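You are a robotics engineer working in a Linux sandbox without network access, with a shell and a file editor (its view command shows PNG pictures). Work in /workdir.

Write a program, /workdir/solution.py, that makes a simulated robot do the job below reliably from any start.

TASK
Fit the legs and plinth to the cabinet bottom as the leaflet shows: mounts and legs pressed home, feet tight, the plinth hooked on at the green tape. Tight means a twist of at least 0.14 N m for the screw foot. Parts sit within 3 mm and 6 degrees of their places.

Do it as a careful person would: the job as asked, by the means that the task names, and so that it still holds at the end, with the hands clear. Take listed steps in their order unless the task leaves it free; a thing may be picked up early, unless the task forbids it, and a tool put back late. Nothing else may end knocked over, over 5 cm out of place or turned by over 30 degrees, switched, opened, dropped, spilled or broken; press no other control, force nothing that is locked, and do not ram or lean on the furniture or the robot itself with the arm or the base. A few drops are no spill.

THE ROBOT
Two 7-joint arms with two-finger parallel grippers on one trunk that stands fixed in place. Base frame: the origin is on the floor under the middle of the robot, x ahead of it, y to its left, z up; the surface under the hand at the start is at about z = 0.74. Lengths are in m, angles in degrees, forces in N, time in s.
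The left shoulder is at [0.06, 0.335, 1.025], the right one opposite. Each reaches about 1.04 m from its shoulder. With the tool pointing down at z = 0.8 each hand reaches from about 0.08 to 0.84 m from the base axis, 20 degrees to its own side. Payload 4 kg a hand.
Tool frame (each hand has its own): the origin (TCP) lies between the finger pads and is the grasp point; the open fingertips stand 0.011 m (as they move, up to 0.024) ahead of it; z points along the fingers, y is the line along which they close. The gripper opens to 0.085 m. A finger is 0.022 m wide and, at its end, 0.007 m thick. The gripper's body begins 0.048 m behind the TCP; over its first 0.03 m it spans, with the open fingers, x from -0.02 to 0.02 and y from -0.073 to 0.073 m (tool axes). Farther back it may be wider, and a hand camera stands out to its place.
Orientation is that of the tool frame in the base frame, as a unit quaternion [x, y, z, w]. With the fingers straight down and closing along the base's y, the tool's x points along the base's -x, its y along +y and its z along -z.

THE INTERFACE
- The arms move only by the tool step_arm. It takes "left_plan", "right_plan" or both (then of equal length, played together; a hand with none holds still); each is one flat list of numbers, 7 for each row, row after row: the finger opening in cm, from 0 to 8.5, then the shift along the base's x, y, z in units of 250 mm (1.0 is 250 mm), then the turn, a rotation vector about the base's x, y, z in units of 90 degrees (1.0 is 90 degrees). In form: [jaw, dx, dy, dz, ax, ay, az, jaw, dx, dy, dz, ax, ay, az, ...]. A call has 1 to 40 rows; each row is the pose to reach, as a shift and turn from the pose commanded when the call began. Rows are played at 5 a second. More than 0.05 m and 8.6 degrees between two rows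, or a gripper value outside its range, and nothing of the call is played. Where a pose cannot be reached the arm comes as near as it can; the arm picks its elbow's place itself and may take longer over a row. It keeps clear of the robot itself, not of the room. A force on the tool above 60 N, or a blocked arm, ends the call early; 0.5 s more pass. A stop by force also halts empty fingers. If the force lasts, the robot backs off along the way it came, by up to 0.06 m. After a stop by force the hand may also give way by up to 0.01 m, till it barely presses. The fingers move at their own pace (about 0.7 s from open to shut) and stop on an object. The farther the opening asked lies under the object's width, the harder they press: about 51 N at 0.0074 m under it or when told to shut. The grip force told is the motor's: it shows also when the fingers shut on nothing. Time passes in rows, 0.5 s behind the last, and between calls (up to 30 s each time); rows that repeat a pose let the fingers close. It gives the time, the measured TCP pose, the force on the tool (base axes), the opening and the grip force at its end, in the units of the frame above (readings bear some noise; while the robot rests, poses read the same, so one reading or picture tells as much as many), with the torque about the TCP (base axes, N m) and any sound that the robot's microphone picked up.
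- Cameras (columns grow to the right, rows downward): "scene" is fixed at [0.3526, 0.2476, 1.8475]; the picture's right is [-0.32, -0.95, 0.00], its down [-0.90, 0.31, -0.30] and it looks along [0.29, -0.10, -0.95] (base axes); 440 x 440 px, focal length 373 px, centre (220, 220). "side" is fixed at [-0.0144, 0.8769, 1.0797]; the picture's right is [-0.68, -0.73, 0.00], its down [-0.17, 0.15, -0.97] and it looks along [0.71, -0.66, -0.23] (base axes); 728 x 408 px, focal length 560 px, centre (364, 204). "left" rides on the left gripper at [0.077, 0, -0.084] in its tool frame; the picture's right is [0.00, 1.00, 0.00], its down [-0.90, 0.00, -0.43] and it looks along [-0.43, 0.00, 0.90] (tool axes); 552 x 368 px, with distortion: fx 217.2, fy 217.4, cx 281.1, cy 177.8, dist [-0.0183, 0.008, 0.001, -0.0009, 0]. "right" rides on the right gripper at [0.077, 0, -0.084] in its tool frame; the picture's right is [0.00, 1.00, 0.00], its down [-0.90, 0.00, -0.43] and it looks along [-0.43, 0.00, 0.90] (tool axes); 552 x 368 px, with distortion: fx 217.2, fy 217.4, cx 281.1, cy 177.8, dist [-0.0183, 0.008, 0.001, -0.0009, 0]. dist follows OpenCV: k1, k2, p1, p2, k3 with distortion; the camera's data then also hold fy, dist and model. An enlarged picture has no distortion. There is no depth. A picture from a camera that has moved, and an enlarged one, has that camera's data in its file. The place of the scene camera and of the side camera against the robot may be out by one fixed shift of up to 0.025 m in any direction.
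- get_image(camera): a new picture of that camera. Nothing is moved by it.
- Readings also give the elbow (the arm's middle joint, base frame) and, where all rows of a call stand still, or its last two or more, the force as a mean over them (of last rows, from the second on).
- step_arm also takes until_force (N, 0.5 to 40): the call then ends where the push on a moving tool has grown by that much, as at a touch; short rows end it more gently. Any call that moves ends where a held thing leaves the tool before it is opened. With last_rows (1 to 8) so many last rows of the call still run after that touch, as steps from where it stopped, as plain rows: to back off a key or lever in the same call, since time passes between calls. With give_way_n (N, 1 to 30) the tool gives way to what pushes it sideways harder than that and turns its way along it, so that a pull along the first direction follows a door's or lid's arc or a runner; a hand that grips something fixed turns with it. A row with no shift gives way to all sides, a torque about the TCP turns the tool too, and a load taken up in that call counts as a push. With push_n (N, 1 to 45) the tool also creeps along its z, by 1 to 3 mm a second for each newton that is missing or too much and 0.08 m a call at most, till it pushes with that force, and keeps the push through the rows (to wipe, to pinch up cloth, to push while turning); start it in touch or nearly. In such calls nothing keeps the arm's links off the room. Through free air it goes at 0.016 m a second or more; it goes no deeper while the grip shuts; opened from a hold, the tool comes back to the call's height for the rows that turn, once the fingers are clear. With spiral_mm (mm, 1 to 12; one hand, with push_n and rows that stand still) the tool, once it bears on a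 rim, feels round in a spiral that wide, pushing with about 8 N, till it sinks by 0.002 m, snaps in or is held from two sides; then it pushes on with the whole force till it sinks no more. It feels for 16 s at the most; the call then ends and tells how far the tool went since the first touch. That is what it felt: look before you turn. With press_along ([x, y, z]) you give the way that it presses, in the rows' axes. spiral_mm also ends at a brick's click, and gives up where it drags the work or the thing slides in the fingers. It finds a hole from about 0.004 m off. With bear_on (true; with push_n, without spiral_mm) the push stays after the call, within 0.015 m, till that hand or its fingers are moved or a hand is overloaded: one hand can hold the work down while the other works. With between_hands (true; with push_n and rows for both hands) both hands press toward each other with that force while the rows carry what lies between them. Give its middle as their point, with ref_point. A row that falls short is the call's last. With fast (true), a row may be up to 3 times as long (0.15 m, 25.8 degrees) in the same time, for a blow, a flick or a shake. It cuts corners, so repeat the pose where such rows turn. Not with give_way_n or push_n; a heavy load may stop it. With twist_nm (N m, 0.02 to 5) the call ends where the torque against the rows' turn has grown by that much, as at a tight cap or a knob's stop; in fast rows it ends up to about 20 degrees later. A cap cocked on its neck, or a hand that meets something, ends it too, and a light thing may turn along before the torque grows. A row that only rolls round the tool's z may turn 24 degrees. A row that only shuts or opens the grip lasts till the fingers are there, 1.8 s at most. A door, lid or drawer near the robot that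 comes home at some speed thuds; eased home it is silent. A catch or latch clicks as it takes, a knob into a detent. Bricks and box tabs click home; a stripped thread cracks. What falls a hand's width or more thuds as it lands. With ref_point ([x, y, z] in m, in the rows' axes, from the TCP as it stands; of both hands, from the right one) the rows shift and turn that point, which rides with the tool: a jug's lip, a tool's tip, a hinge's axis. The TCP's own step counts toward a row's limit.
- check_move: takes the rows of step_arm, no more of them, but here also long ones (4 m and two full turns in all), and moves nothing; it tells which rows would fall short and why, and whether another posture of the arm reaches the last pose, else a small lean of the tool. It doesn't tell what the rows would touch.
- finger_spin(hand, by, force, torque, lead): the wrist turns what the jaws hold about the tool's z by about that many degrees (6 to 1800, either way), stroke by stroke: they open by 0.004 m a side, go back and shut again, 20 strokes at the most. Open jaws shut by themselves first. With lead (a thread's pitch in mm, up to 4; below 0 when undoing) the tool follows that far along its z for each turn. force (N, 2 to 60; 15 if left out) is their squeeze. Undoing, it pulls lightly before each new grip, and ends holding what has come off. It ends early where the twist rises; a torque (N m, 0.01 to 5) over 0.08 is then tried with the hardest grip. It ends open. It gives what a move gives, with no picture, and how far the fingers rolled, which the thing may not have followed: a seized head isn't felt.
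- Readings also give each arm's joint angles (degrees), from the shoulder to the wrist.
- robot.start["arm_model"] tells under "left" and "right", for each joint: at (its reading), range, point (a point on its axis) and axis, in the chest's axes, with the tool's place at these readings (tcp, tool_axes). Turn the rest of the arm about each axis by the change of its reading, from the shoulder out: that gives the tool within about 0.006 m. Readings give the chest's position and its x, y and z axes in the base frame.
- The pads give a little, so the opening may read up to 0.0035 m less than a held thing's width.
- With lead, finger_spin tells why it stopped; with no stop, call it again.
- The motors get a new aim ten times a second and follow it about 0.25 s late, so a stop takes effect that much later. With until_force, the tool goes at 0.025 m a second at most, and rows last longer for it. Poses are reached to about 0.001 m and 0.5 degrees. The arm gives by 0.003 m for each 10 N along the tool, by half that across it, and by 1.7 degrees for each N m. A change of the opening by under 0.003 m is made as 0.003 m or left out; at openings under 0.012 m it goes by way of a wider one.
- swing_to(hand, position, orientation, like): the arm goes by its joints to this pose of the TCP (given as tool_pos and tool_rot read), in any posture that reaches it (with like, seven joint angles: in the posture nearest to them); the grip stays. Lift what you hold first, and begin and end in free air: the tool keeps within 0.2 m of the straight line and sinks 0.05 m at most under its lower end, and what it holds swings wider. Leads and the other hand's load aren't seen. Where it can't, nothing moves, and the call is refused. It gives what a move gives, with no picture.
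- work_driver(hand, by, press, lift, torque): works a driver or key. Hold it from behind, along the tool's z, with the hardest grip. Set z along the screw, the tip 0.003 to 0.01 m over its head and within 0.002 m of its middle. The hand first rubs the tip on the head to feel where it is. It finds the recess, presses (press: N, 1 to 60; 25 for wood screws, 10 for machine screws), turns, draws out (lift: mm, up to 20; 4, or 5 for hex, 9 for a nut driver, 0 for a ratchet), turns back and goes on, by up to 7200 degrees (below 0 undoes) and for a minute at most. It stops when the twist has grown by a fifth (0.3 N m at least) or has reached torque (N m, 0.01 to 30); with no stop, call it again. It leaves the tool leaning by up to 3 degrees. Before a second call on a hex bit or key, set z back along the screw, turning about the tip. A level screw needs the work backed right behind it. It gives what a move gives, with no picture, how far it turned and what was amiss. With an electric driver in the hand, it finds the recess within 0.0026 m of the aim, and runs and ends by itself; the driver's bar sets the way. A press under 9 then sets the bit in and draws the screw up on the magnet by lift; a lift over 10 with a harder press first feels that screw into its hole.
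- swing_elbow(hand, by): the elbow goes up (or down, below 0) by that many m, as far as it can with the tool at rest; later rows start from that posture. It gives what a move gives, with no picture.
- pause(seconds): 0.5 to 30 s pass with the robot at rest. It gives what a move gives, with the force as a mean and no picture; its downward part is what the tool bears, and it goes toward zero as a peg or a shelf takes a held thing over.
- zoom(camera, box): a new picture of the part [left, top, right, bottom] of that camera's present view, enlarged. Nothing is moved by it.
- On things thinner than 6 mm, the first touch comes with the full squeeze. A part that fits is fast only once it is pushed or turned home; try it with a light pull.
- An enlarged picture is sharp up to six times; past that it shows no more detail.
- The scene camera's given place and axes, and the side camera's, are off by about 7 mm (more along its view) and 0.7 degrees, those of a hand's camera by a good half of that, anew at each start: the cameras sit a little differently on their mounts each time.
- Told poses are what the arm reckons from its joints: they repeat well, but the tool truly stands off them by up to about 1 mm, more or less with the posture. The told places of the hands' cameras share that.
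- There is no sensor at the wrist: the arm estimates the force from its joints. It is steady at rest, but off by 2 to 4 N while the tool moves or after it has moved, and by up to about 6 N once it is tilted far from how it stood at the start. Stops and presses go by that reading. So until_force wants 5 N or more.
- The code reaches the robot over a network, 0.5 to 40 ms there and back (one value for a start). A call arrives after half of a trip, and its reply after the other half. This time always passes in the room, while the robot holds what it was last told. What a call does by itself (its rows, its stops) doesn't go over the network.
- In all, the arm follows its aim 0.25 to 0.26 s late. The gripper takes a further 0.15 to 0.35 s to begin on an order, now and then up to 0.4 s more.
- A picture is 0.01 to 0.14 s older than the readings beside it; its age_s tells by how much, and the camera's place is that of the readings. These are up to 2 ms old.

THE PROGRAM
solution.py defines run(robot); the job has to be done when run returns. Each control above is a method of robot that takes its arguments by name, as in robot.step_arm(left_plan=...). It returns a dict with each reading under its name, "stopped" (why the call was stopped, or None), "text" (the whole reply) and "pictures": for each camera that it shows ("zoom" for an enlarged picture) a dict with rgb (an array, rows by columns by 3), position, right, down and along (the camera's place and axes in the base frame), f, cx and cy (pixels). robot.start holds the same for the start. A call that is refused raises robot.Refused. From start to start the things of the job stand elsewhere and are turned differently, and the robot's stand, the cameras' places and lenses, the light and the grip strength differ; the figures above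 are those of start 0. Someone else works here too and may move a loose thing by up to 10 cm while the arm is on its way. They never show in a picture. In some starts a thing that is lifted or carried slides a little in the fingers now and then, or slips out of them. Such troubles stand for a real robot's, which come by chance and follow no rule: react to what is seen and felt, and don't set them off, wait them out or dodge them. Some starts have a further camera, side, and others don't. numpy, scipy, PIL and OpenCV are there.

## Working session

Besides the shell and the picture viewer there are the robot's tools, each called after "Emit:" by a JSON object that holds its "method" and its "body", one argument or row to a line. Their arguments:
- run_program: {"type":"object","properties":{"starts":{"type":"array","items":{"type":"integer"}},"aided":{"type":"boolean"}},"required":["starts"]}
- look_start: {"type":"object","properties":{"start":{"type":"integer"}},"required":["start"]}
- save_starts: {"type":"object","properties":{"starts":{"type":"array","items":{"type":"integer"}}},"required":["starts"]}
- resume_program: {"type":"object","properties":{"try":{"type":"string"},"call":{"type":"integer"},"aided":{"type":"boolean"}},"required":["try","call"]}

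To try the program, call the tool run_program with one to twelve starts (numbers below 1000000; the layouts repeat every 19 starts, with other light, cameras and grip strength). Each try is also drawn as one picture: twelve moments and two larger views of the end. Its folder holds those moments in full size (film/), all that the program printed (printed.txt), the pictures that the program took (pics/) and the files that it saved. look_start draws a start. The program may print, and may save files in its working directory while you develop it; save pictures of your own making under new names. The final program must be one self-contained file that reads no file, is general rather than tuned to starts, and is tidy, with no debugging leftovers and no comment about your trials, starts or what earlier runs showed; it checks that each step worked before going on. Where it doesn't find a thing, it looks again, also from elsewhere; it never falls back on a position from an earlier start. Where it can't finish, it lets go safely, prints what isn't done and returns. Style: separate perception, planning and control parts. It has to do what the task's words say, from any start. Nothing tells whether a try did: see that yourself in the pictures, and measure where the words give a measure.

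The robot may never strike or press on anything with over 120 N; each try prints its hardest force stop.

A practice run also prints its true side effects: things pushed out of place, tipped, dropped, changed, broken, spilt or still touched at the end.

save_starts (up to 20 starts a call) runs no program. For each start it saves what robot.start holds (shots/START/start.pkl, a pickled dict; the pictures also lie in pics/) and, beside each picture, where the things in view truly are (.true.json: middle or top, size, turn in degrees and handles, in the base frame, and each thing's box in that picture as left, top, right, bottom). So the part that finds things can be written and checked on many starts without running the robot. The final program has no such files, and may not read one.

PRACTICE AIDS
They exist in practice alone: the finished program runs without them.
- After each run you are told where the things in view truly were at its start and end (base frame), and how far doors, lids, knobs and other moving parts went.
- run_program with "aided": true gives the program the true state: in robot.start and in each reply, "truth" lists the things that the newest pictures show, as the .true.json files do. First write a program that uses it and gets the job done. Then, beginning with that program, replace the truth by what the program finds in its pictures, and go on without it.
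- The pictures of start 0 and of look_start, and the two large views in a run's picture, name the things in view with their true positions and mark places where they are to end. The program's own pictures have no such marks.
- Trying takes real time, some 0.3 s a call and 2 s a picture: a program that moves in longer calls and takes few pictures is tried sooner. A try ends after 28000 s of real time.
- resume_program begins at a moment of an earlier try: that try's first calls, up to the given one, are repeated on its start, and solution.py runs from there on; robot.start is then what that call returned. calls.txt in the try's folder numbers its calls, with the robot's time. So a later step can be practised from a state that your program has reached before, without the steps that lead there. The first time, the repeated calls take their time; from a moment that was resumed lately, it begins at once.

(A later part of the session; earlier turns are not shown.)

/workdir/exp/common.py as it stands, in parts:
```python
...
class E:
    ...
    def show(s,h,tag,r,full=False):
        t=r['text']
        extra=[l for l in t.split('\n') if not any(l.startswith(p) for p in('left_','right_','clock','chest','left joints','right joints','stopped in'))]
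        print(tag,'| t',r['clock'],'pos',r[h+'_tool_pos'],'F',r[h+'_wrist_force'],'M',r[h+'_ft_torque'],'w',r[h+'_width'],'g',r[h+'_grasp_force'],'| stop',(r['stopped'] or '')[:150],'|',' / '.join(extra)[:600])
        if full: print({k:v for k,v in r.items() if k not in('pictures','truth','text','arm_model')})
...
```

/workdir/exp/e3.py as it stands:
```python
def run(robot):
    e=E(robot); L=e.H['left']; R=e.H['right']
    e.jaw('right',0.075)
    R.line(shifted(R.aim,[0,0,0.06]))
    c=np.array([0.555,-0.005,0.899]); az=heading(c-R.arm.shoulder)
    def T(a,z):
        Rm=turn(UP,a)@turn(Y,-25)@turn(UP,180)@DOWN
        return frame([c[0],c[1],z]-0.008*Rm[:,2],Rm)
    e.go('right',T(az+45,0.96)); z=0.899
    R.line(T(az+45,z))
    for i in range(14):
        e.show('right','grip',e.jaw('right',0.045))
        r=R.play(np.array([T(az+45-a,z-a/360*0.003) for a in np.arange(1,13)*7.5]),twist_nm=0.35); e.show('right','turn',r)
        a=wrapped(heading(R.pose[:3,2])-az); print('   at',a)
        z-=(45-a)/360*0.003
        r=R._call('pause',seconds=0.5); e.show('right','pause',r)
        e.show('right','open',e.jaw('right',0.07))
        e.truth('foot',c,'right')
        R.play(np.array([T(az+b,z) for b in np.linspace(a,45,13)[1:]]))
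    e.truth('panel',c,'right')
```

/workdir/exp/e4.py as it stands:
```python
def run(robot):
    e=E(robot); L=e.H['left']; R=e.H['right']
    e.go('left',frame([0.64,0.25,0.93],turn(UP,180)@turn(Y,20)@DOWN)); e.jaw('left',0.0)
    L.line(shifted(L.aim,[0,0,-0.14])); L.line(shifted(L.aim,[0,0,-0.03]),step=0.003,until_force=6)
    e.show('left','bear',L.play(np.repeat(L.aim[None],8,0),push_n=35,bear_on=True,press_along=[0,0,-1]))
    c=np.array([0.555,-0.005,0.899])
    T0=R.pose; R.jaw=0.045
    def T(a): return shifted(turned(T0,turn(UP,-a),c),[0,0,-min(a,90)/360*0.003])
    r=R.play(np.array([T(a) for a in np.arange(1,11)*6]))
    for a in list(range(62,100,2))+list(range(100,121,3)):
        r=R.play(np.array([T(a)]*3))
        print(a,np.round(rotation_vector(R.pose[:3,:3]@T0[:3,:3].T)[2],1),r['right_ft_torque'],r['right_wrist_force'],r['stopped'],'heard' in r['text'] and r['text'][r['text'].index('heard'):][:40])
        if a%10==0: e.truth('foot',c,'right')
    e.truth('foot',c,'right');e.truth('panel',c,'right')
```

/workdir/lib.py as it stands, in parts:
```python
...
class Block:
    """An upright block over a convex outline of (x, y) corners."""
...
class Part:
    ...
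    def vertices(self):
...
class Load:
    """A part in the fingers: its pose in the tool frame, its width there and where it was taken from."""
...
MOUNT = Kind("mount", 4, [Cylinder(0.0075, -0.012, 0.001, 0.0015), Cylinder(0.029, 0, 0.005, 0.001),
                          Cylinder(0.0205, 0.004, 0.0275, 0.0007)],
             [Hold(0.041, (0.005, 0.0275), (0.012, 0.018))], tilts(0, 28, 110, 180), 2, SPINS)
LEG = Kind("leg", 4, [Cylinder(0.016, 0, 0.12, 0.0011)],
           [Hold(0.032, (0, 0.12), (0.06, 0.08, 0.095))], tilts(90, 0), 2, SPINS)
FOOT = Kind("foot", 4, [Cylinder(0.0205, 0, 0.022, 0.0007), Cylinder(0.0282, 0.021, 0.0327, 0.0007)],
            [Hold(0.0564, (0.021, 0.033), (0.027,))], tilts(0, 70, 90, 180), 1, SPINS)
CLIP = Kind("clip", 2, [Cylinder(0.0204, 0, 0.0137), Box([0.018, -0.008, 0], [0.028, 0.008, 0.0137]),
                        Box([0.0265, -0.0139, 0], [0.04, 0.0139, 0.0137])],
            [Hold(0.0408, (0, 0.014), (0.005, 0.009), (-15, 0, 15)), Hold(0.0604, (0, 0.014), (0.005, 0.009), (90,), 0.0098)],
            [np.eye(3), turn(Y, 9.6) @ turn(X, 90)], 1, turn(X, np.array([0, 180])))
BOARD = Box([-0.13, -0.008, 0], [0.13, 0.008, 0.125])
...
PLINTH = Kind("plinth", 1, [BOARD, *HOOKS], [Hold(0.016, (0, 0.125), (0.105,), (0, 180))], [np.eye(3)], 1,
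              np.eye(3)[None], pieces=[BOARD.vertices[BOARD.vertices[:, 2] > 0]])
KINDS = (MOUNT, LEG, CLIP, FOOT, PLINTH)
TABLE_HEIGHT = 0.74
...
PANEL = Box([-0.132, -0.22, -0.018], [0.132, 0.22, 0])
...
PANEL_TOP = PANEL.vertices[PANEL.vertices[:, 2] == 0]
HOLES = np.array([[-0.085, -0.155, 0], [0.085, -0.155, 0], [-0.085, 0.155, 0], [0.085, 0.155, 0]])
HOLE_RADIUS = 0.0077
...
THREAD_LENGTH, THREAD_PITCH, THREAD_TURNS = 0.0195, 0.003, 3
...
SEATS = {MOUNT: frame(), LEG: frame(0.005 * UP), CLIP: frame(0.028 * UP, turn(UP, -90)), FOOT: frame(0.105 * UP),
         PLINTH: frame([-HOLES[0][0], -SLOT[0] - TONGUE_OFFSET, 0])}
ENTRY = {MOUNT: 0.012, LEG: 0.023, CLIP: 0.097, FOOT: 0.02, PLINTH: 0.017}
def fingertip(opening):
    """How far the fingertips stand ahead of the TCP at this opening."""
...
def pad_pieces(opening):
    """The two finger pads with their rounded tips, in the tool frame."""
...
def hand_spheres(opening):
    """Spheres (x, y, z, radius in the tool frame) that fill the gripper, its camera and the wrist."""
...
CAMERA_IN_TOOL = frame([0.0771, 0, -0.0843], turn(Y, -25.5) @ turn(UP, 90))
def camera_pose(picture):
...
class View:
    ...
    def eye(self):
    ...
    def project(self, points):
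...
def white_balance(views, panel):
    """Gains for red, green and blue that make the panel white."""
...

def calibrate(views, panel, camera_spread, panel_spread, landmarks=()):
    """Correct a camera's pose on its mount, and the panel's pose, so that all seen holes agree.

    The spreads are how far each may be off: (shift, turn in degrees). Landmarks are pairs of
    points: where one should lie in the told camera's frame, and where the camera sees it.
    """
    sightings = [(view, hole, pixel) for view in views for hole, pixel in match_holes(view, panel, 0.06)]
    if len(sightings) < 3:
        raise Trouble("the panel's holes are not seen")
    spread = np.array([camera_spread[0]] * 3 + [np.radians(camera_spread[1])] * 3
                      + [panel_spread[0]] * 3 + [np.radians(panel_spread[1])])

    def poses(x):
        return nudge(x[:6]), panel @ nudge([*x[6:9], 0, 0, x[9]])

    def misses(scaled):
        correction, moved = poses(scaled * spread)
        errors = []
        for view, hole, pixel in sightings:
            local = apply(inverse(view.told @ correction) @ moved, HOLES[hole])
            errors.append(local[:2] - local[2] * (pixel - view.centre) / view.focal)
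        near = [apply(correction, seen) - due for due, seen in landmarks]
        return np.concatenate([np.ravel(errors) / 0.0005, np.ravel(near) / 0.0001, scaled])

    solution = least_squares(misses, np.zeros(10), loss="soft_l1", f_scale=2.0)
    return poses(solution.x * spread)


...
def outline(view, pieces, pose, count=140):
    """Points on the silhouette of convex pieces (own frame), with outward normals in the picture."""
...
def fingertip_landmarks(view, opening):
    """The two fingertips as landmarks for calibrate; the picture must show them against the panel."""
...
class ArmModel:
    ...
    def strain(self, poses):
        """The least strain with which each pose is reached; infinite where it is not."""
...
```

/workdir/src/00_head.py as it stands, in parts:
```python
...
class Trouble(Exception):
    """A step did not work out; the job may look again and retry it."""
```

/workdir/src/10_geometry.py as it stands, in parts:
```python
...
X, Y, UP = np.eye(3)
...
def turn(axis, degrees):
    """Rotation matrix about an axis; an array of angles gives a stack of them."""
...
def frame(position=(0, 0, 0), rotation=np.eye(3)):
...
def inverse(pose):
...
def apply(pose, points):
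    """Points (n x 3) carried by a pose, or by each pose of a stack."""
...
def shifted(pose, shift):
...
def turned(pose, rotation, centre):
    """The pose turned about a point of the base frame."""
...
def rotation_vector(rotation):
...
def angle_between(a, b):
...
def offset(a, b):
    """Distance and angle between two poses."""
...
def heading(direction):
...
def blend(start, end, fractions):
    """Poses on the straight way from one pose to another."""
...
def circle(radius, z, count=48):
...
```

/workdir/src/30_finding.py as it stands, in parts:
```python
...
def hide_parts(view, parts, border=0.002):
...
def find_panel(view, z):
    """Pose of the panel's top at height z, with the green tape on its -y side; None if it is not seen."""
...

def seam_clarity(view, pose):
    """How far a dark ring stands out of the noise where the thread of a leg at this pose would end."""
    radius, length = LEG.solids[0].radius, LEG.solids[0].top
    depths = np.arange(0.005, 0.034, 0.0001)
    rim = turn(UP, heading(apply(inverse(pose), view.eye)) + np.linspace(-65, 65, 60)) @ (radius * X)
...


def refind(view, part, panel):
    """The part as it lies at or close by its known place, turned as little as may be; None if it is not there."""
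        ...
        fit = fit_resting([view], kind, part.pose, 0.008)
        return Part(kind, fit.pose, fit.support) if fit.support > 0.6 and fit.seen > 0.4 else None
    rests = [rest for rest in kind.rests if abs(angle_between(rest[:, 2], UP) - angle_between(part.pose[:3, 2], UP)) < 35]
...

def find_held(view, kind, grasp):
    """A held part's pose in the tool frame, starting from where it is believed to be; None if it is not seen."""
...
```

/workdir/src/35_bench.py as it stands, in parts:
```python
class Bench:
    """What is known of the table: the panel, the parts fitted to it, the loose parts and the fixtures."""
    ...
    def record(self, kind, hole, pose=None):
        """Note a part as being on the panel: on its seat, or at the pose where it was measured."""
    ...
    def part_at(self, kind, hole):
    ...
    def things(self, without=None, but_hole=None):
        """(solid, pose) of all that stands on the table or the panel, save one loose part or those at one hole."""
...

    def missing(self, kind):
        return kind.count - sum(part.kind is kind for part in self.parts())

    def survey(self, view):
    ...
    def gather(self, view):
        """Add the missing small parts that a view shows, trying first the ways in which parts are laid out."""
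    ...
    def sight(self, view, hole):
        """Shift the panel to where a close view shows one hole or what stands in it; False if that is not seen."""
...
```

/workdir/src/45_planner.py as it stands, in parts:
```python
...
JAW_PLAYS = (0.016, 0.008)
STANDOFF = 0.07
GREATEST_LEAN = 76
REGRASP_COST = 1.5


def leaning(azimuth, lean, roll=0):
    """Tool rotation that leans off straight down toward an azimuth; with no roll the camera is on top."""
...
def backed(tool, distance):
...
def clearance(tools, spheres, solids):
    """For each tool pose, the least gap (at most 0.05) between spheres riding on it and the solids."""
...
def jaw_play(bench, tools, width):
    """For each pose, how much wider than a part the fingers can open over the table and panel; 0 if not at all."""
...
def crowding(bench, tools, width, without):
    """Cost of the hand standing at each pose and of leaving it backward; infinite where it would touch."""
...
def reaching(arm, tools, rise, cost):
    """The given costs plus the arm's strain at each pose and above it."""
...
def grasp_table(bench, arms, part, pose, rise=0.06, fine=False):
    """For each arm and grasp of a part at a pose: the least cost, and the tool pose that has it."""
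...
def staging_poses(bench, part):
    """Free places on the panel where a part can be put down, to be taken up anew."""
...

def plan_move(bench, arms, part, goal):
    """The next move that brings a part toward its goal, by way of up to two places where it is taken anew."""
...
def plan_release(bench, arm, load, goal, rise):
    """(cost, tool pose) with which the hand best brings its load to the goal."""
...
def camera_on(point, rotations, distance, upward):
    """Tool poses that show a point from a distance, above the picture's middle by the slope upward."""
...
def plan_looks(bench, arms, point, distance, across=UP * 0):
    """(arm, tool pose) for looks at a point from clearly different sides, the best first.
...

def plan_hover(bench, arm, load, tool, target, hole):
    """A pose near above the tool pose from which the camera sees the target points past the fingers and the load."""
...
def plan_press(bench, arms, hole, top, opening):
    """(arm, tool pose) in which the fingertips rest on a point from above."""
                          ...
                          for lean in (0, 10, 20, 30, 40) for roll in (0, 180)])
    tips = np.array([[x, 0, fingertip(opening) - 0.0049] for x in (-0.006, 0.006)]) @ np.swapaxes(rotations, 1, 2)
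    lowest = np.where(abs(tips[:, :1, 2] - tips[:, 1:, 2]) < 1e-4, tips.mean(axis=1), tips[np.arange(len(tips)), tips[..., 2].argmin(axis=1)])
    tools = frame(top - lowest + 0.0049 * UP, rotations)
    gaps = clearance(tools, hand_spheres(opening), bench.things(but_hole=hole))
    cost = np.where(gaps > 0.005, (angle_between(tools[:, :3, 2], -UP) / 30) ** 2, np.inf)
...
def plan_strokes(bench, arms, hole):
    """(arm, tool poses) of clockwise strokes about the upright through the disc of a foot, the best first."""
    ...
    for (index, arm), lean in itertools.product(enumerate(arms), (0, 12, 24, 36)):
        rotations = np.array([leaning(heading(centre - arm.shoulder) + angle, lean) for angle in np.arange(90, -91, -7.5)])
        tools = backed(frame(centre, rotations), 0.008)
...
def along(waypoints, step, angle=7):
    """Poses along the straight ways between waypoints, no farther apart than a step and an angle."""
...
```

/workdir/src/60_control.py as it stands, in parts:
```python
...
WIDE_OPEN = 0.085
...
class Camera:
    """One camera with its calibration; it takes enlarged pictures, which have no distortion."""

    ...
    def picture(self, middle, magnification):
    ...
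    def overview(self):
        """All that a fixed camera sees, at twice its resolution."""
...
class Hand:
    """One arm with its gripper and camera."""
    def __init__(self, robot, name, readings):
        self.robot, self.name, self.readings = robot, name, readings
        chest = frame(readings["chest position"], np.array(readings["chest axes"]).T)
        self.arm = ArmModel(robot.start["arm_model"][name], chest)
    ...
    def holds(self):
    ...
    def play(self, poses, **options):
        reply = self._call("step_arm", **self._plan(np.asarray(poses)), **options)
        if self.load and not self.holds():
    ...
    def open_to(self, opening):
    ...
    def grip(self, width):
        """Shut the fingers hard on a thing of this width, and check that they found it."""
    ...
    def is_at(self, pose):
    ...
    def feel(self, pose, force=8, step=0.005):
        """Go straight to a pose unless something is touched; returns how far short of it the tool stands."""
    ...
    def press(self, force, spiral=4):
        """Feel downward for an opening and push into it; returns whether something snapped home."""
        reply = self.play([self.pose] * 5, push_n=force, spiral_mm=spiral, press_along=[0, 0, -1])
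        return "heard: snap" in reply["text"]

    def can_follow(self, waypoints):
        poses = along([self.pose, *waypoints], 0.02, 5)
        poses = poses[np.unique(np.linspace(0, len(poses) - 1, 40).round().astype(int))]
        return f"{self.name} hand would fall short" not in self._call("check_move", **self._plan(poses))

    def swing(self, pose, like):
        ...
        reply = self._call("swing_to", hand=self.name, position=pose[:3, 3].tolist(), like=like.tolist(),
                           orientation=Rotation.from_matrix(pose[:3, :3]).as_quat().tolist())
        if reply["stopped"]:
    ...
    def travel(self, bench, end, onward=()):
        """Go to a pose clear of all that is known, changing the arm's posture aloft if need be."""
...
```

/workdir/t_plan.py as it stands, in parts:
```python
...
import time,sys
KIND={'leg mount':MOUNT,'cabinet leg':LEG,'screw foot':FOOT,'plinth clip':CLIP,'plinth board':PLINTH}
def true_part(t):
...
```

```bash
cd /workdir && python3 - <<'EOF'
def sub(f,a,b,n=1):
    t=open(f).read(); assert a in t,(f,a); open(f,'w').write(t.replace(a,b) if n==0 else t.replace(a,b,n))
F='/workdir/src/45_planner.py'
t=open(F).read()
a=t.index("    tips = np.array([[x, 0, fingertip(opening) - 0.0049]"); b=t.index("    gaps = clearance(tools, hand_spheres(opening), bench.things(but_hole=hole))")
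t=t[:a]+'''    corners = -0.006 * np.clip(10 * rotations[:, 2:, 0], -1, 1) * rotations[:, :, 0]
    tools = backed(frame(top + 0.005 * UP - corners, rotations), fingertip(opening) - 0.005)
'''+t[b:]
t=t.replace('''def plan_move(bench, arms, part, goal):''','''def rank_parts(bench, arms, kind, goal):
    """The loose parts of a kind, those that are easiest to bring to the goal first."""
    def effort(part):
        start = grasp_table(bench, arms, part, part.pose)[0]
        end = grasp_table(bench, arms, part, goal, ENTRY[kind] + 0.03)[0]
        return min((start + end).min(), start.min() + 3 * REGRASP_COST)

    return sorted((part for part in bench.loose if part.kind is kind), key=effort)


def plan_move(bench, arms, part, goal):''')
t=t.replace('''def plan_hover(''','''def plan_calibration(bench, arm):
    """Tool poses that show the panel's holes from several sides, and one that shows the fingertips against it."""
    target = apply(bench.panel, [-0.05, 0.09 * arm.outward - 0.03, 0])
    rotations = np.array([leaning(heading(target - arm.shoulder), lean, roll * arm.outward)
                          for lean, roll in ((20, 180), (10, -90), (10, 0), (10, 90))])
    tools = camera_on(target, rotations, 0.34, 0.25)
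    tools[:, 2, 3] = np.maximum(tools[:, 2, 3], bench.panel[2, 3] + 0.19)
    rotations = np.array([leaning(heading(bench.panel[:3, 0]), lean, roll) for lean in (0, 15) for roll in (0, 180)])
    near = camera_on(apply(bench.panel, [-0.02, 0.04 * arm.outward, 0]), rotations, 0.24, -0.24)
    return [tool for tool in tools if np.isfinite(arm.strain(tool[None])[0])], near[arm.strain(near).argmin()]


def search_spots(bench, eye):
    """Spots on the table to look at for parts, first those that the plinth hides from an eye."""
    spots = []
    for plinth in (part for part in bench.loose if part.kind is PLINTH):
        away = -np.sign(apply(inverse(plinth.pose), eye)[1])
        spots += list(apply(plinth.pose, [[x, 0.07 * away, 0] for x in (0.06, -0.06)]))
    grid = [[x, y, PANEL.low[2]] for y in (-0.33, -0.55, 0, 0.33, 0.55) for x in (-0.12, 0.12)]
    return spots + list(apply(bench.panel, grid))


def plan_hover(''')
open(F,'w').write(t)
F='/workdir/src/35_bench.py'
sub(F,'''    def missing(self, kind):
        return kind.count - sum(part.kind is kind for part in self.parts())
''','''    def missing(self, *kinds):
        return sum(kind.count for kind in kinds) - sum(part.kind in kinds for part in self.parts())

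    def station(self, hole):
        """Points round a hole, and round the top of what stands in it."""
        top = max([0] + [self.part_at(*place).vertices[:, 2].max() - self.panel[2, 3] for place in self.fitted if place[1] == hole])
        return apply(self.panel, HOLES[hole] + np.vstack([circle(0.018, top, 12), circle(0.02, 0, 4)]))
''')
F='/workdir/src/30_finding.py'
sub(F,'fit.support > 0.6 and fit.seen > 0.4 else None','fit.support > 0.6 and fit.seen > 0.15 else None')
sub(F,'''def refind(view, part, panel):''','''def reversed_leg(pose):
    return pose @ turned(np.eye(4), turn(X, 180), LEG.middle)


def refind(view, part, panel):''')
EOF
cat > src/70_job.py <<'EOF'
# ======================================================================================
# Job
# ======================================================================================

STEPS = ((MOUNT, (1, 3, 0, 2)), (LEG, (1, 3, 0, 2)), (CLIP, (1, 0)), (FOOT, (1, 3, 0, 2)), (PLINTH, (0,)))
HOLE_NAMES = ("near hole at the tape", "far hole at the tape", "near hole away from the tape", "far hole away from the tape")
ATTEMPTS = 6
PRESS_HOME = 45
PRESS_LIGHTLY = 10
TIGHT = 0.3


class Workplace:
    """The hands, the cameras and what they know; finding, taking and putting down parts."""

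    def __init__(self, robot):
        readings = dict(robot.start)
        self.hands = [Hand(robot, name, readings) for name in ("left", "right")]
        self.arms = [hand.arm for hand in self.hands]
        self.scene = Camera(robot, "scene")
        self.bench, self.overlooked = None, 0

    def use(self, index):
        """One hand, once the other is out of its way."""
        self.hands[1 - index].park(self.bench)
        return self.hands[index]

    def park(self):
        for hand in self.hands:
            hand.park(self.bench)

    def calibrate(self):
        """Find the panel, and correct all three cameras on its holes."""
        self.park()
        view = self.scene.overview()
        panel = find_panel(view, TABLE_HEIGHT - PANEL.low[2])
        if panel is None:
            raise Trouble("the panel is not seen")
        self.scene.balance = self.scene.balance * white_balance([view], panel)
        self.bench = Bench(panel)
        self.bench.survey(self.scene.overview())
        panel = blend(self.calibrate_hand(0), self.calibrate_hand(1), [0.5])[0]
        self.park()
        view = self.scene.overview()
        again = find_panel(view, self.bench.panel[2, 3])
        if again is None or offset(again, self.bench.panel)[0] > 0.002:
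            raise Trouble("the panel moved while the cameras were calibrated")
        self.scene.correction = calibrate([view], panel, (0.02, 0.5), (0.0002, 0.05))[0]
        self.bench = Bench(panel)

    def calibrate_hand(self, index):
        """Correct one hand's camera on the holes and its own fingertips; returns the panel's pose as it sees it."""
        hand, bench, views = self.use(index), self.bench, []
        camera, (tools, near) = hand.camera, plan_calibration(bench, hand.arm)
        hand.open_to(WIDE_OPEN)
        for tool in tools:
            with contextlib.suppress(Trouble):
                hand.travel(bench, tool)
                views.append(hand.view(apply(bench.panel, HOLES), 0.045))
        camera.correction, panel = calibrate(views, bench.panel, (0.004, 0.5), (0.02, 2))
        camera.balance = camera.balance * white_balance(views, panel)
        hand.travel(bench, near)
        tips = fingertip_landmarks(hand.view(apply(hand.pose, np.vstack(pad_pieces(hand.width))), 0.012), hand.width)
        camera.correction, panel = calibrate(views, panel, (0.004, 0.5), (0.02, 2), tips)
        return panel

    def survey(self, wanted=None):
        """Look over the table; the hands search for what the scene camera does not show."""
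        self.park()
        bench = self.bench
        bench.survey(self.scene.overview())
        lacking = wanted is not None and not any(part.kind is wanted for part in bench.loose)
        if lacking or bench.missing(*KINDS) > self.overlooked:
            for spot in search_spots(bench, camera_pose(self.scene.first)[:3, 3]):
                if not bench.missing(MOUNT, LEG, CLIP, FOOT):
                    break
                for hand in itertools.islice(self.looks(spot, 0.3), 1):
                    view = hand.view(spot + circle(0.16, 0))
                    hide_parts(view, bench.parts())
                    bench.gather(view)
            self.overlooked = bench.missing(*KINDS)

    def looks(self, point, distance, across=0 * UP):
        """Bring a hand's camera to one place after another from which it sees a point, and yield that hand."""
        for index, tool in itertools.islice(plan_looks(self.bench, self.arms, point, distance, across), 5):
            hand = self.use(index)
            hand.open_to(WIDE_OPEN)
            try:
                hand.travel(self.bench, tool)
            except Trouble:
                continue
            yield hand

    def locate(self, hand, part):
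        """Measure a loose part anew from where the hand is."""
        view = hand.view(part.vertices, 0.025)
        hide_parts(view, self.bench.parts(without=part), 0)
        found = refind(view, part, self.bench.panel)
        if found is None:
            self.bench.loose.remove(part)
            raise Trouble(f"the {part.kind.name} is not where it was")
        part.pose = found.pose

    def read_leg(self, leg):
        """Turn a leg's pose so that its z axis points to the threaded end, which a fine seam marks."""
        for hand in self.looks(leg.middle, 0.2, leg.pose[:3, 2]):
            self.locate(hand, leg)
            ways, clarity = (leg.pose, reversed_leg(leg.pose)), []
            for pose in ways:
                view = hand.view(apply(pose, circle(0.016, LEG.solids[0].top - THREAD_LENGTH)), 0.012)
                nearer = np.linalg.norm(leg.middle - view.eye) - 0.02
                hide_parts(view, [part for part in self.bench.parts(without=leg) if np.linalg.norm(part.middle - view.eye) < nearer])
                clarity.append(seam_clarity(view, pose))
            if max(clarity) > max(4.5, 2 * min(clarity)):
                leg.pose = ways[np.argmax(clarity)]
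                return
        raise Trouble("the leg's threaded end is not made out")

    def fetch(self, part, goal):
        """Get a part into a hand in a grasp that suits its goal, putting it down in between if need be."""
        for _ in range(7):
            move = plan_move(self.bench, self.arms, part, goal)
            hand = self.use(move.arm)
            if self.take(hand, part, move):
                if move.final:
                    return hand
                part = self.put_down(hand, move.destination)
        raise Trouble(f"no grasp of the {part.kind.name} suits its place")

    def take(self, hand, part, move):
        """Look at a part from close by, grip and lift it; False if it lies so that the move must be planned anew."""
        bench, believed = self.bench, part.pose
        hand.open_to(move.width + jaw_play(bench, move.pick[None], move.width)[0])
        hand.travel(bench, backed(move.pick, STANDOFF), [move.pick])
        self.locate(hand, part)
        pick = part.pose @ inverse(believed) @ move.pick
        cost = reaching(hand.arm, pick[None], 0.04, crowding(bench, pick[None], move.width, part))[0]
        if cost > move.cost + 1 and not np.all(np.less(offset(pick, move.pick), (0.001, 1))):
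            return False
        hand.move(backed(pick, 0.05))
        if hand.feel(pick) > 0.002:
            raise Trouble(f"something is in the way of the {part.kind.name}")
        hand.grip(move.width)
        bench.loose.remove(part)
        hand.load = Load(part.kind, inverse(hand.pose) @ part.pose, move.width, part.pose)
        hand.move(shifted(hand.pose, 0.04 * UP), step=0.012)
        return True

    def check_load(self, hand):
        """See how the part sits in the fingers, as it may have slid."""
        load = hand.load
        view = hand.view(apply(hand.pose @ load.grasp, load.kind.vertices))
        hide_parts(view, self.bench.parts(), 0.001)
        grasp = find_held(view, load.kind, load.grasp)
        if grasp is not None:
            load.grasp = grasp

    def let_go(self, hand):
        width = hand.load.width
        hand.open_to(width + max(jaw_play(self.bench, hand.pose[None], width)[0], min(JAW_PLAYS)))
        hand.move(backed(hand.pose, STANDOFF), step=0.012)

    def put_down(self, hand, destination):
        """Set the load down until it is felt to bear; returns it as a loose part."""
        load = hand.load
        tool = plan_release(self.bench, hand.arm, load, destination, 0.04)[1]
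        destination = tool @ load.grasp
        hand.travel(self.bench, shifted(tool, 0.04 * UP), [tool])
        self.check_load(hand)
        tool = destination @ inverse(load.grasp)
        hand.move(shifted(tool, 0.03 * UP), shifted(tool, 0.01 * UP), step=0.012)
        hand.feel(shifted(tool, -0.003 * UP), 6, 0.0015)
        self.bench.loose.append(Part(load.kind, destination))
        self.let_go(hand)
        return self.bench.loose[-1]

    def recover(self):
        """After a trouble: put down what is held and draw back."""
        for hand in self.hands:
            with contextlib.suppress(Trouble):
                if hand.holds():
                    self.set_aside(hand)
            with contextlib.suppress(Trouble):
                if hand.holds():
                    hand.feel(shifted(hand.pose, -0.19 * UP), 6)
            if not hand.is_at(hand.home):
                with contextlib.suppress(Trouble):
                    hand.open_to(max(hand.jaw, hand.width + min(JAW_PLAYS)))
                    hand.feel(backed(hand.pose, 0.05), 15)

    def set_aside(self, hand):
        load = hand.load
        places = staging_poses(self.bench, Part(load.kind, load.origin)) + [load.origin]
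        costs = [plan_release(self.bench, hand.arm, load, place, 0.04)[0] for place in places]
        if np.isfinite(min(costs)):
            self.put_down(hand, places[np.argmin(costs)])


class Assembly(Workplace):
    """The steps of the leaflet."""

    def fit(self, kind, hole, attempt):
        """Bring one part to its hole and fit it there, unless it is there already."""
        if (kind, hole) not in self.bench.fitted:
            self.survey(kind)
            parts = rank_parts(self.bench, self.arms, kind, self.bench.seat(kind, hole))
            if not parts:
                raise Trouble(f"no {kind.name} is found")
            part = parts[attempt // 2 % len(parts)]
            if kind is LEG:
                self.read_leg(part)
            if kind is PLINTH:
                for hand in itertools.islice(self.looks(apply(part.pose, BOARD.high[2] * UP), 0.3), 1):
                    self.locate(hand, part)
            hand = self.fetch(part, self.bench.seat(kind, hole))
            {MOUNT: self.push_in, LEG: self.push_in, CLIP: self.slide_on, FOOT: self.set_on, PLINTH: self.hook_on}[kind](hand, hole)
        elif kind is FOOT:
            self.survey()
        if kind is FOOT:
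            self.screw_tight(hole)

    def line_up(self, hand, hole):
        """Look at the load and at its place from close by; returns the tool pose that would seat it."""
        bench, load = self.bench, hand.load
        entry = ENTRY[load.kind] * UP
        cost, tool = plan_release(bench, hand.arm, load, bench.seat(load.kind, hole), entry[2] + 0.01)
        if not np.isfinite(cost):
            raise Trouble(f"the {load.kind.name} cannot be fitted as it is held")
        seat = inverse(bench.panel) @ tool @ load.grasp
        hover = plan_hover(bench, hand.arm, load, tool, bench.station(hole), hole)
        hand.travel(bench, hover, [shifted(tool, entry), tool])
        self.check_load(hand)
        view = hand.view(bench.station(hole), 0.025)
        hide_parts(view, [Part(load.kind, hand.pose @ load.grasp)])
        bench.sight(view, hole)
        return bench.panel @ seat @ inverse(load.grasp)

    def enter(self, hand, hole, force, gap):
        """Feel the load into its place until it is less than a gap above its seat; returns whether it snapped."""
        kind = hand.load.kind
        for spiral in (4, 6):
            tool = self.line_up(hand, hole)
            above, mouth = (shifted(tool, (ENTRY[kind] + height) * UP) for height in (0.025, 0.003))
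            hand.move(above, mouth, step=0.012)
            height = np.inf
            while hand.pose[2, 3] < height - 0.003:
                height = hand.pose[2, 3]
                snapped = hand.press(force, spiral)
                if snapped or hand.pose[2, 3] < tool[2, 3] + gap:
                    return snapped
            hand.move(shifted(hand.pose, (above[2, 3] - hand.pose[2, 3]) * UP), step=0.008)
        raise Trouble(f"the {kind.name} does not go on")

    def push_in(self, hand, hole):
        """Press a mount into its hole or a leg into its mount, until it snaps home."""
        kind = hand.load.kind
        snapped = self.enter(hand, hole, PRESS_HOME, 0.006)
        self.bench.record(kind, hole)
        self.let_go(hand)
        if not snapped:
            self.press_home(kind, hole)

    def press_home(self, kind, hole):
        """Press on top of a part with the fingertips, until it snaps or is felt to be down."""
        opening, top = {MOUNT: 0.031, LEG: 0.012}[kind], kind.vertices[:, 2].max()
        index, tool = plan_press(self.bench, self.arms, hole, apply(self.bench.seat(kind, hole), top * UP), opening)
        hand = self.use(index)
        hand.open_to(opening)
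        hand.travel(self.bench, shifted(tool, 0.04 * UP), [tool])
        hand.move(shifted(tool, 0.012 * UP), step=0.012)
        snapped = hand.bear_down(PRESS_HOME)
        height = hand.pose[2, 3] - tool[2, 3]
        hand.move(shifted(tool, 0.05 * UP), step=0.012)
        if not snapped and height > 0.0015:
            raise Trouble(f"the {kind.name} does not go home")

    def slide_on(self, hand, hole):
        """Guide a clip down its leg onto the mount, and see that its slot faces outward."""
        self.enter(hand, hole, PRESS_LIGHTLY, 0.002)
        self.bench.record(CLIP, hole)
        tool, width = hand.pose, hand.load.width
        self.let_go(hand)

    def set_on(self, hand, hole):
        """Set a foot on the start of its leg's thread."""
        unscrewed = THREAD_TURNS * THREAD_PITCH
        self.enter(hand, hole, PRESS_LIGHTLY, unscrewed + 0.003)
        self.bench.record(FOOT, hole, shifted(self.bench.seat(FOOT, hole), unscrewed * UP))
        self.let_go(hand)

    def screw_tight(self, hole):
        """Turn a foot clockwise, stroke by stroke, until the twist stops it twice at the same angle."""
        bench, width = self.bench, FOOT.holds[0].width
        for index, tools in plan_strokes(bench, self.arms, hole)[:4]:
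            hand = self.use(index)
            hand.open_to(width + max(JAW_PLAYS))
            with contextlib.suppress(Trouble):
                hand.travel(bench, backed(tools[0], STANDOFF), tools[::3])
                break
        else:
            raise Trouble("the foot cannot be reached to turn it")
        tools = inverse(bench.part_at(FOOT, hole).pose) @ tools
        bench.sight(hand.view(bench.station(hole), 0.025), hole)
        hand.move(backed(bench.part_at(FOOT, hole).pose @ tools[0], 0.04))
        if hand.feel(bench.part_at(FOOT, hole).pose @ tools[0]) > 0.002:
            raise Trouble("something is in the way of the foot")
        stops = 0
        for _ in range(60):
            foot = bench.part_at(FOOT, hole).pose
            left = (foot[2, 3] - bench.seat(FOOT, hole)[2, 3]) / THREAD_PITCH * 360
            stroke = foot @ tools
            hand.grip(width)
            angle, stopped = hand.twist(stroke, TIGHT, slowly=left < STROKE_STEP * len(stroke) + 30)
            bench.record(FOOT, hole, shifted(foot, -angle / 360 * THREAD_PITCH * UP))
            hand.open_to(width + max(JAW_PLAYS))
            stops = 0 if not stopped else stops + 1 if angle < 15 else 1
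            if stops == 2:
                break
            hand.move(*(bench.part_at(FOOT, hole).pose @ tools[int(np.clip(angle / STROKE_STEP - 0.5, 0, len(tools) - 1))::-1]))
        hand.move(backed(hand.pose, STANDOFF), step=0.012)
        if stops < 2:
            raise Trouble("the foot does not get tight")
        bench.record(FOOT, hole)

    def hook_on(self, hand, hole):
        """Lower the plinth's tongues into the clips' slots."""
        bench = self.bench
        tool = self.line_up(hand, hole)
        outward, mouth = -bench.panel[:3, 1], shifted(tool, (ENTRY[PLINTH] + 0.008) * UP)
        hand.move(shifted(mouth, 0.012 * outward + 0.02 * UP), shifted(mouth, 0.012 * outward), step=0.012)
        for shift in (0, 0.0015, -0.0015, 0.003, -0.003):
            hand.feel(shifted(mouth, shift * outward), 8, 0.003)
            hand.feel(shifted(tool, shift * outward - 0.003 * UP), 8, 0.002)
            if hand.pose[2, 3] < tool[2, 3] + 0.003:
                break
            hand.move(shifted(mouth, shift * outward), step=0.008)
        else:
            hand.move(shifted(mouth, 0.03 * outward), step=0.008)
            raise Trouble("the plinth's tongues do not find the slots")
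        bench.record(PLINTH, hole)
        self.let_go(hand)

    def persist(self, step):
        """Try a step again, after a fresh look, as long as there is hope."""
        for attempt in range(ATTEMPTS):
            try:
                return step(attempt)
            except Trouble as trouble:
                print(f"Trouble: {trouble}.")
                self.recover()
        raise Trouble("it does not work out")

    def work(self):
        todo = [(kind, hole) for kind, holes in STEPS for hole in holes]
        try:
            self.persist(lambda attempt: self.calibrate())
            while todo:
                self.persist(functools.partial(self.fit, *todo[0]))
                todo.pop(0)
        except Trouble:
            print("Not done: " + "; ".join(kind.name if kind is PLINTH else f"{kind.name} at the {HOLE_NAMES[hole]}"
                                           for kind, hole in todo))
        with contextlib.suppress(Trouble):
            self.park()


def run(robot):
    Assembly(robot).work()
EOF
python3 - <<'EOF'
def sub(f,a,b,n=1):
    t=open(f).read(); assert a in t,(f,a); open(f,'w').write(t.replace(a,b) if n==0 else t.replace(a,b,n))
F='/workdir/src/60_control.py'
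sub(F,'''    def can_follow(''','''    def bear_down(self, force):
        """Push straight down on what is under the fingertips; returns whether something snapped home."""
        reply = self.play([self.pose] * 15, push_n=force, press_along=[0, 0, -1])
        return "heard: snap" in reply["text"]

    def twist(self, stroke, torque, slowly):
        """Turn what is gripped clockwise, down its thread; returns the angle, and whether the torque stopped it."""
        start, poses = self.pose, along(stroke, 0.05, 2.6)[:40] if slowly else stroke[1:]
        angles = np.array([offset(pose, stroke[0])[1] for pose in poses])
        stopped = self.play(shifted(poses, -np.outer(angles / 360 * THREAD_PITCH, UP)), twist_nm=torque)["stopped"]
        return offset(self.pose, start)[1], bool(stopped)

    def can_follow(''')
F='/workdir/src/45_planner.py'
sub(F,'REGRASP_COST = 1.5\n','REGRASP_COST = 1.5\nSTROKE_STEP = 7.5\n')
sub(F,'np.arange(90, -91, -7.5)','np.arange(90, -91, -STROKE_STEP)')
EOF
mkdir -p exp && cat > exp/trace.py <<'EOF'
# ---------------- development tracing ----------------
import pickle, time, traceback, os
np.set_printoptions(precision=1,suppress=True,linewidth=220)
class TR:
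    job=None; robot=None; n=0; calls=0; truth=[]; last=None; depth=0; clock=0
    @staticmethod
    def log(*a): print(f'[{TR.calls:4d} {TR.clock:6.1f}]',*a,flush=True)
class Spy:
    def __init__(s,robot): s._r=robot; s.start=robot.start; s.Refused=robot.Refused
    def __getattr__(s,name):
        f=getattr(s._r,name)
        def g(**k):
            TR.calls+=1
            r=f(**k); TR.clock=r.get('clock',TR.clock)
            if r.get('truth') and name=='zoom': TR.truth=r['truth']
            if name=='zoom': TR.last=r['pictures']['zoom']
            if name=='check_move':
                if 'fall short' in r['text']: TR.log('   check:',r['text'][:170].replace('\n',' '))
                return r
            h=k.get('hand') or ('left' if 'left_plan' in k else 'right')
            heard=[l for l in r['text'].split('\n') if l.startswith('heard') or 'went since' in l]
            opts={a:b for a,b in k.items() if 'plan' not in a and a not in('press_along','position','orientation','like')}
            if name!='zoom' and (r['stopped'] or heard or name!='step_arm' or 'push_n' in k or 'twist_nm' in k):
                TR.log('  ',name[:5],h[0],opts,np.array(r[h+'_tool_pos'])*1e3,'F',r[h+'_wrist_force'],'M',r[h+'_ft_torque'],'w',r[h+'_width'],'|',(r['stopped'] or '')[8:130],'|',' '.join(heard))
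            return r
        return g
NAMES={'mount':'leg mount','leg':'cabinet leg','foot':'screw foot','clip':'plinth clip','plinth':'plinth board'}
def versus(kind,pose):
    T=[t for t in TR.truth if t['name']==NAMES[kind.name]]
    if not T: return ''
    c=apply(pose,kind.middle+{CLIP:[0.0098,0,0],PLINTH:[0,0.005,0]}.get(kind,[0,0,0]))
    t=min(T,key=lambda t:np.linalg.norm(np.array(t['centre'])-c))
    ax=pose[:3,2]; yaw=heading(pose[:3,0]) if kind is CLIP else heading(pose[:3,0])-90 if kind is PLINTH else heading(ax)
    return f"err {(c-t['centre'])*1e3} tilt {angle_between(ax,UP):.1f}/{t.get('tilt')} yaw {yaw:.1f}/{t.get('yaw')}"
def shot(tag,view,shapes):
    im=np.clip(view.colours,0,255).astype(np.uint8).copy(); im[view.hidden>0,1]=np.maximum(im[view.hidden>0,1],80)
    for (pieces,pose),col in zip(shapes,itertools.chain([(255,255,0),(255,0,0)] if len(shapes)==2 else [],itertools.repeat((255,0,0)))):
        if pose is None: continue
        for p in np.clip(view.project(apply(pose,outline(view,pieces,pose,200)[0])),-9,9999): cv2.circle(im,(int(round(p[0])),int(round(p[1]))),0,col,-1)
    cv2.imwrite(f'v{TR.calls:04d}_{tag}.jpg',im[...,::-1],[cv2.IMWRITE_JPEG_QUALITY,92])
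def keep(tag,view,**k):
    d=dict(k,rgb=np.clip(view.colours,0,255).astype(np.uint8),hidden=np.packbits(view.hidden>0),pose=view.pose,told=view.told,focal=view.focal,centre=view.centre,truth=TR.truth)
    pickle.dump(d,open(f'k{TR.calls:04d}_{tag}.pkl','wb'))
def wrap(owner,name,after=None,before=None):
    f=owner[name] if isinstance(owner,dict) else getattr(owner,name)
    def g(*a,**k):
        c=before(*a,**k) if before else None
        r=f(*a,**k)
        if after: after(r,c,*a,**k)
        return r
    if isinstance(owner,dict): owner[name]=g
    else: setattr(owner,name,g)
G=globals()
def a_refind(r,c,view,part,panel):
    TR.log(' refind',part.kind.name,None if r is None else f'sup {r.support:.2f} moved {(r.middle-part.middle)*1e3} '+versus(part.kind,r.pose))
    shot('refind',view,[(part.kind.pieces,part.pose),(part.kind.pieces,r and r.pose)]); keep('refind',view,kind=part.kind.name,believed=part.pose,panel=panel)
wrap(G,'refind',a_refind)
def a_held(r,c,view,kind,grasp):
    tool=view.told@inverse(CAMERA_IN_TOOL)
    TR.log(' held',kind.name,None if r is None else f'shift {(apply(r,kind.middle)-apply(grasp,kind.middle))*1e3} turn {rotation_vector(r[:3,:3]@grasp[:3,:3].T)} '+versus(kind,tool@r),'| before',versus(kind,tool@grasp))
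    shot('held',view,[(kind.pieces,tool@grasp),(kind.pieces,None if r is None else tool@r)]); keep('held',view,kind=kind.name,believed=grasp)
wrap(G,'find_held',a_held)
def a_sight(r,c,b,view,hole):
    TR.log(' sight',hole,r,(b.panel[:3,3]-c[:3,3])*1e3,panel_err(b.panel))
    pieces=[apply(b.fitted[k,hole],p) for k in (MOUNT,LEG,FOOT) if (k,hole) in b.fitted for p in k.pieces] or [HOLES[hole]+circle(HOLE_RADIUS,0)]
    shot('sight',view,[(pieces,c),(pieces,b.panel if r else None)]); keep('sight',view,pieces=pieces,believed=c,hole=hole)
wrap(Bench,'sight',a_sight,lambda b,view,hole:b.panel)
def panel_err(P):
    T=[t for t in TR.truth if 'panel' in t['name']]
    return f"panel err {(P[:3,3]-[0,0,0.009]-T[0]['centre'])*1e3} yaw {heading(P[:3,0]):.2f}/{T[0]['yaw']+90}" if T else f'panel {P[:3,3]*1e3} {heading(P[:3,0]):.2f}'
def a_survey(r,c,b,view):
    TR.log('survey',panel_err(b.panel),'loose',' '.join(p.kind.name[0] for p in b.loose),'missing',[b.missing(k) for k in KINDS],'signs',len(b.signs),'rack',b.rack is not None)
    view.hidden[:]=0
    shot('survey',view,[(p.kind.pieces,p.pose) for p in b.parts()]+[([s.vertices],np.eye(4)) for s in b.signs]+[([PANEL_TOP],b.panel)]*3)
wrap(Bench,'survey',a_survey)
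def a_gather(r,c,b,view):
    if view.width<700: TR.log(' search',[p.kind.name+' '+versus(p.kind,p.pose) for p in b.loose[c:]]); shot('search',view,[(p.kind.pieces,p.pose) for p in b.loose[c:]]+[([PANEL_TOP],None)]*3)
wrap(Bench,'gather',a_gather,lambda b,view:len(b.loose))
wrap(G,'seam_clarity',lambda r,c,view,pose:(TR.log(f' seam {r:.1f}',versus(LEG,pose)),shot('seam',view,[(LEG.pieces,pose)])))
wrap(G,'plan_move',lambda m,c,b,arms,part,goal:TR.log(' plan',part.kind.name,part.middle*1e3,'LR'[m.arm],f'cost {m.cost:.1f} lean {angle_between(m.pick[:3,2],-UP):.0f} w {m.width} final {m.final} cpu {time.process_time()-c:.1f}'),lambda *a:time.process_time())
wrap(G,'calibrate',lambda r,c,views,panel,*a:TR.log(' calib',len(views),r[0][:3,3]*1e3,rotation_vector(r[0][:3,:3])*10,len(a[2]) if len(a)>2 else '',panel_err(r[1])))
wrap(Hand,'twist',lambda r,c,*a,**k:TR.log(f'   twisted {r[0]:.1f}',r[1],k))
def state(job):
    b=job.bench
    return dict(cams=[(c.first|{'rgb':np.zeros(np.shape(c.first['rgb'])[:2]+(0,))},c.correction,c.balance) for c in (job.hands[0].camera,job.hands[1].camera,job.scene)],
      panel=b.panel,fitted={(k.name,h):v for (k,h),v in b.fitted.items()},loose=[(p.kind.name,p.pose) for p in b.loose],rack=b.rack,stand=b.stand,signs=[(s.corners,s.top) for s in b.signs],calls=TR.calls,overlooked=job.overlooked)
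def b_fit(job,kind,hole,attempt):
    TR.log(f'=== {kind.name} {hole} attempt {attempt}'); pickle.dump(state(job),open(f'state{TR.calls:04d}.pkl','wb'))
wrap(Assembly,'fit',before=b_fit)
RESUME=None; STOP_AFTER=None
def run(robot):
    global STEPS
    spy=Spy(robot); K={k.name:k for k in KINDS}
    if STOP_AFTER is not None: STEPS=STEPS[:STOP_AFTER]
    if RESUME:
        import base64
        s=pickle.loads(base64.b64decode(RESUME)); TR.calls=s['calls']
        spy.start=dict(robot.start,pictures={n:c[0] for n,c in zip(('left','right','scene'),s['cams'])})
    job=TR.job=Assembly(spy)
    if RESUME:
        for c,(_,c.correction,c.balance) in zip((job.hands[0].camera,job.hands[1].camera,job.scene),s['cams']): pass
        b=job.bench=Bench(s['panel']); b.fitted={(K[k],h):v for (k,h),v in s['fitted'].items()}; b.loose=[Part(K[k],p) for k,p in s['loose']]
        b.rack,b.stand,b.signs,job.overlooked=s['rack'],s['stand'],[Block(c,.74,t) for c,t in s['signs']],s['overlooked']
        job.calibrate=lambda:None
        for h in job.hands: h.jaw=min(h.width,0.085)
        STEPS=[(k,[h for h in hs if (k,h) not in b.fitted]) for k,hs in STEPS]
    try: job.work()
    except Exception: print(traceback.format_exc())
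    TR.log('END')
    if TR.truth:
        job.scene.picture(job.scene.size/2,1); T=[t for t in TR.truth if 'panel' in t['name']][0]
        P=frame([*T['centre'][:2],.758],turn(UP,T['yaw']+90))
        for (k,h) in job.bench.fitted: print('FINAL',k.name,h,versus(k,P@frame(HOLES[h])@SEATS[k]))
EOF
cat > dbg.sh <<'EOF'
#!/bin/bash
# usage: dbg.sh [stop_after|-] [state.pkl]
cd /workdir; : > exp/_opt.py
[ -n "$1" ] && [ "$1" != "-" ] && echo "STOP_AFTER=$1" >> exp/_opt.py
[ -n "$2" ] && python3 -c "import base64,sys;print('RESUME=%r'%base64.b64encode(open('$2','rb').read()).decode())" >> exp/_opt.py
[ -f exp/_extra.py ] && cat exp/_extra.py >> exp/_opt.py
python3 build.py exp/trace.py exp/_opt.py
EOF
chmod +x dbg.sh; ./dbg.sh 1
```

```text
2036 lines
```

Emit:
{"method": "run_program", "body": {
  "starts": [0],
  "aided": true
}}

```text
start 0: the program ran to its end; ended at 380 s after 262 calls; force stops 0; side effects: none; picture: runs/013_start0/film.png
truly, at the start (base frame, m): cabinet bottom panel middle [0.64, 0.15, 0.749], turned -90.0 degrees; plinth clip middle [0.5, -0.183, 0.747], turned 33.0 degrees; plinth clip middle [0.61, -0.228, 0.747], turned 9.0 degrees; plinth board middle [0.695, -0.312, 0.808], turned -97.0 degrees; leg mount middle [0.51, 0.44, 0.764], turned -90.0 degrees; cabinet leg middle [0.509, 0.519, 0.8], turned -142.0 degrees; screw foot middle [0.449, 0.06, 0.756], turned 10.0 degrees; leg mount middle [0.596, 0.44, 0.764], turned -90.0 degrees; cabinet leg middle [0.571, 0.549, 0.756], turned -98.0 degrees; screw foot middle [0.615, -0.139, 0.756], turned -71.0 degrees; leg mount middle [0.682, 0.44, 0.764], turned -90.0 degrees; cabinet leg middle [0.652, 0.574, 0.756], turned 74.0 degrees; screw foot middle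 [0.714, -0.146, 0.756], turned 179.0 degrees; leg mount middle [0.823, 0.429, 0.76], turned -95.0 degrees; cabinet leg middle [0.807, 0.61, 0.756], turned 113.0 degrees; screw foot middle [0.835, -0.146, 0.756], turned -127.0 degrees
truly, at the end (base frame, m): cabinet bottom panel middle [0.643, 0.163, 0.749], turned -87.0 degrees; plinth clip middle [0.5, -0.183, 0.747], turned 33.0 degrees; plinth clip middle [0.61, -0.228, 0.747], turned 9.0 degrees; plinth board middle [0.695, -0.312, 0.808], turned -97.0 degrees; leg mount middle [0.566, 0.005, 0.766], turned 78.0 degrees; cabinet leg middle [0.509, 0.519, 0.8], turned -142.0 degrees; screw foot middle [0.449, 0.06, 0.756], turned 10.0 degrees; leg mount middle [0.736, 0.013, 0.766], turned -121.0 degrees; cabinet leg middle [0.571, 0.549, 0.756], turned -98.0 degrees; screw foot middle [0.615, -0.139, 0.756], turned -71.0 degrees; leg mount middle [0.721, 0.322, 0.766], turned -179.0 degrees; cabinet leg middle [0.652, 0.574, 0.756], turned 74.0 degrees; screw foot middle [0.714, -0.146, 0.756], turned 179.0 degrees; leg mount middle [0.823, 0.429, 0.76], turned -95.0 degrees; cabinet leg middle [0.807, 0.61, 0.756], turned 113.0 degrees; screw foot middle [0.835, -0.146, 0.756], turned -127.0 degrees
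4, -0.4] M [-0.03, -0.13, 0.08] w 0.0307 | in row 5 (left hand): the held thing left the tool; the commanded pose is now the measured one | 
Trouble: the left hand did not arrive: stopped in row 5 (left hand): the held thing left the tool; the commanded pose is now the measured one.
[ 192  300.2] === mount 3 attempt 1
[ 192  300.2] === mount 0 attempt 0
[ 200  306.3] survey panel err [-0.5 -0.4 -0.3] yaw 1.80/2.0 loose p c f f f m m l l l f l missing [0, 0, 1, 0, 0] signs 1 rack True
[ 200  306.3]  plan mount [510.2 440.  759.5] L cost 0.6 lean 0 w 0.041 final True cpu 0.1
[ 205  319.5]  refind mount sup 1.23 moved [-0.  -0.2  5.2] err [ 0.2 -0.2  0.6] tilt 0.0/0 yaw -25.7/-90.0
[ 210  325.6]    check: left hand would fall short: row 19, 20, 21, 22, 23, 24, 25, 26, 27, 28, 29, 30, 31, 32, 33, 34, 35, 36, 37, 38, 39, 40 (row 19: joint 6, 7 at its end (1 is at the shoulde
[ 214  333.1]  held mount shift [ 0.6  0.3 -0.3] turn [ 0.  -4.4 -0. ] err [ 0.3 -0.2  0.9] tilt 4.3/0 yaw -42.3/79.0 | before err [0.2 0.5 0.5] tilt 0.5/0 yaw 51.5/79.0
[ 215  333.1]  sight 0 True [0.4 0.3 0. ] panel err [-0.1 -0.1 -0.3] yaw 1.80/2.0
[ 217  350.9]    step_ l {'push_n': 45, 'spiral_mm': 4} [562.2   3.9 790.7] F [-5.2, 5.1, 8.4] M [-0.12, -0.07, 0.05] w 0.0408 |  | the left tool went since the first touch: [0.0087, 0.005, -0.0011]
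[ 225  363.3]    step_ l {'push_n': 45} [554.3  -7.4 784.1] F [-16.2, 7.2, 46.2] M [0.48, -0.47, 0.22] w 0.032 |  | heard: snap
[ 226  364.8]    step_ l {} [554.4  -0.3 801.8] F [-2.6, -3.1, -1.5] M [0.22, -0.2, -0.02] w 0.0312 | in row 5 (left hand): the held thing left the tool; the commanded pose is now the measured one | 
Trouble: the left hand did not arrive: stopped in row 5 (left hand): the held thing left the tool; the commanded pose is now the measured one.
[ 228  368.4] === mount 0 attempt 1
[ 228  368.4] === mount 2 attempt 0
Trouble: the panel is not seen.
[ 236  375.3] === mount 2 attempt 1
Trouble: the panel is not seen.
[ 241  375.3] === mount 2 attempt 2
Trouble: the panel is not seen.
[ 246  375.3] === mount 2 attempt 3
Trouble: the panel is not seen.
[ 251  375.3] === mount 2 attempt 4
Trouble: the panel is not seen.
[ 256  375.3] === mount 2 attempt 5
Trouble: the panel is not seen.
Not done: mount at the near hole away from the tape
[ 261  375.3] END
FINAL mount 1 err [-0.  -0.3 -0.2] tilt 0.0/0 yaw 0.0/-121.0
FINAL mount 3 err [-1.2  0.2 -0.2] tilt 0.0/0 yaw 0.0/-179.0
FINAL mount 0 err [ 0.2 -1.2 -0.2] tilt 0.0/0 yaw 0.0/78.0
```

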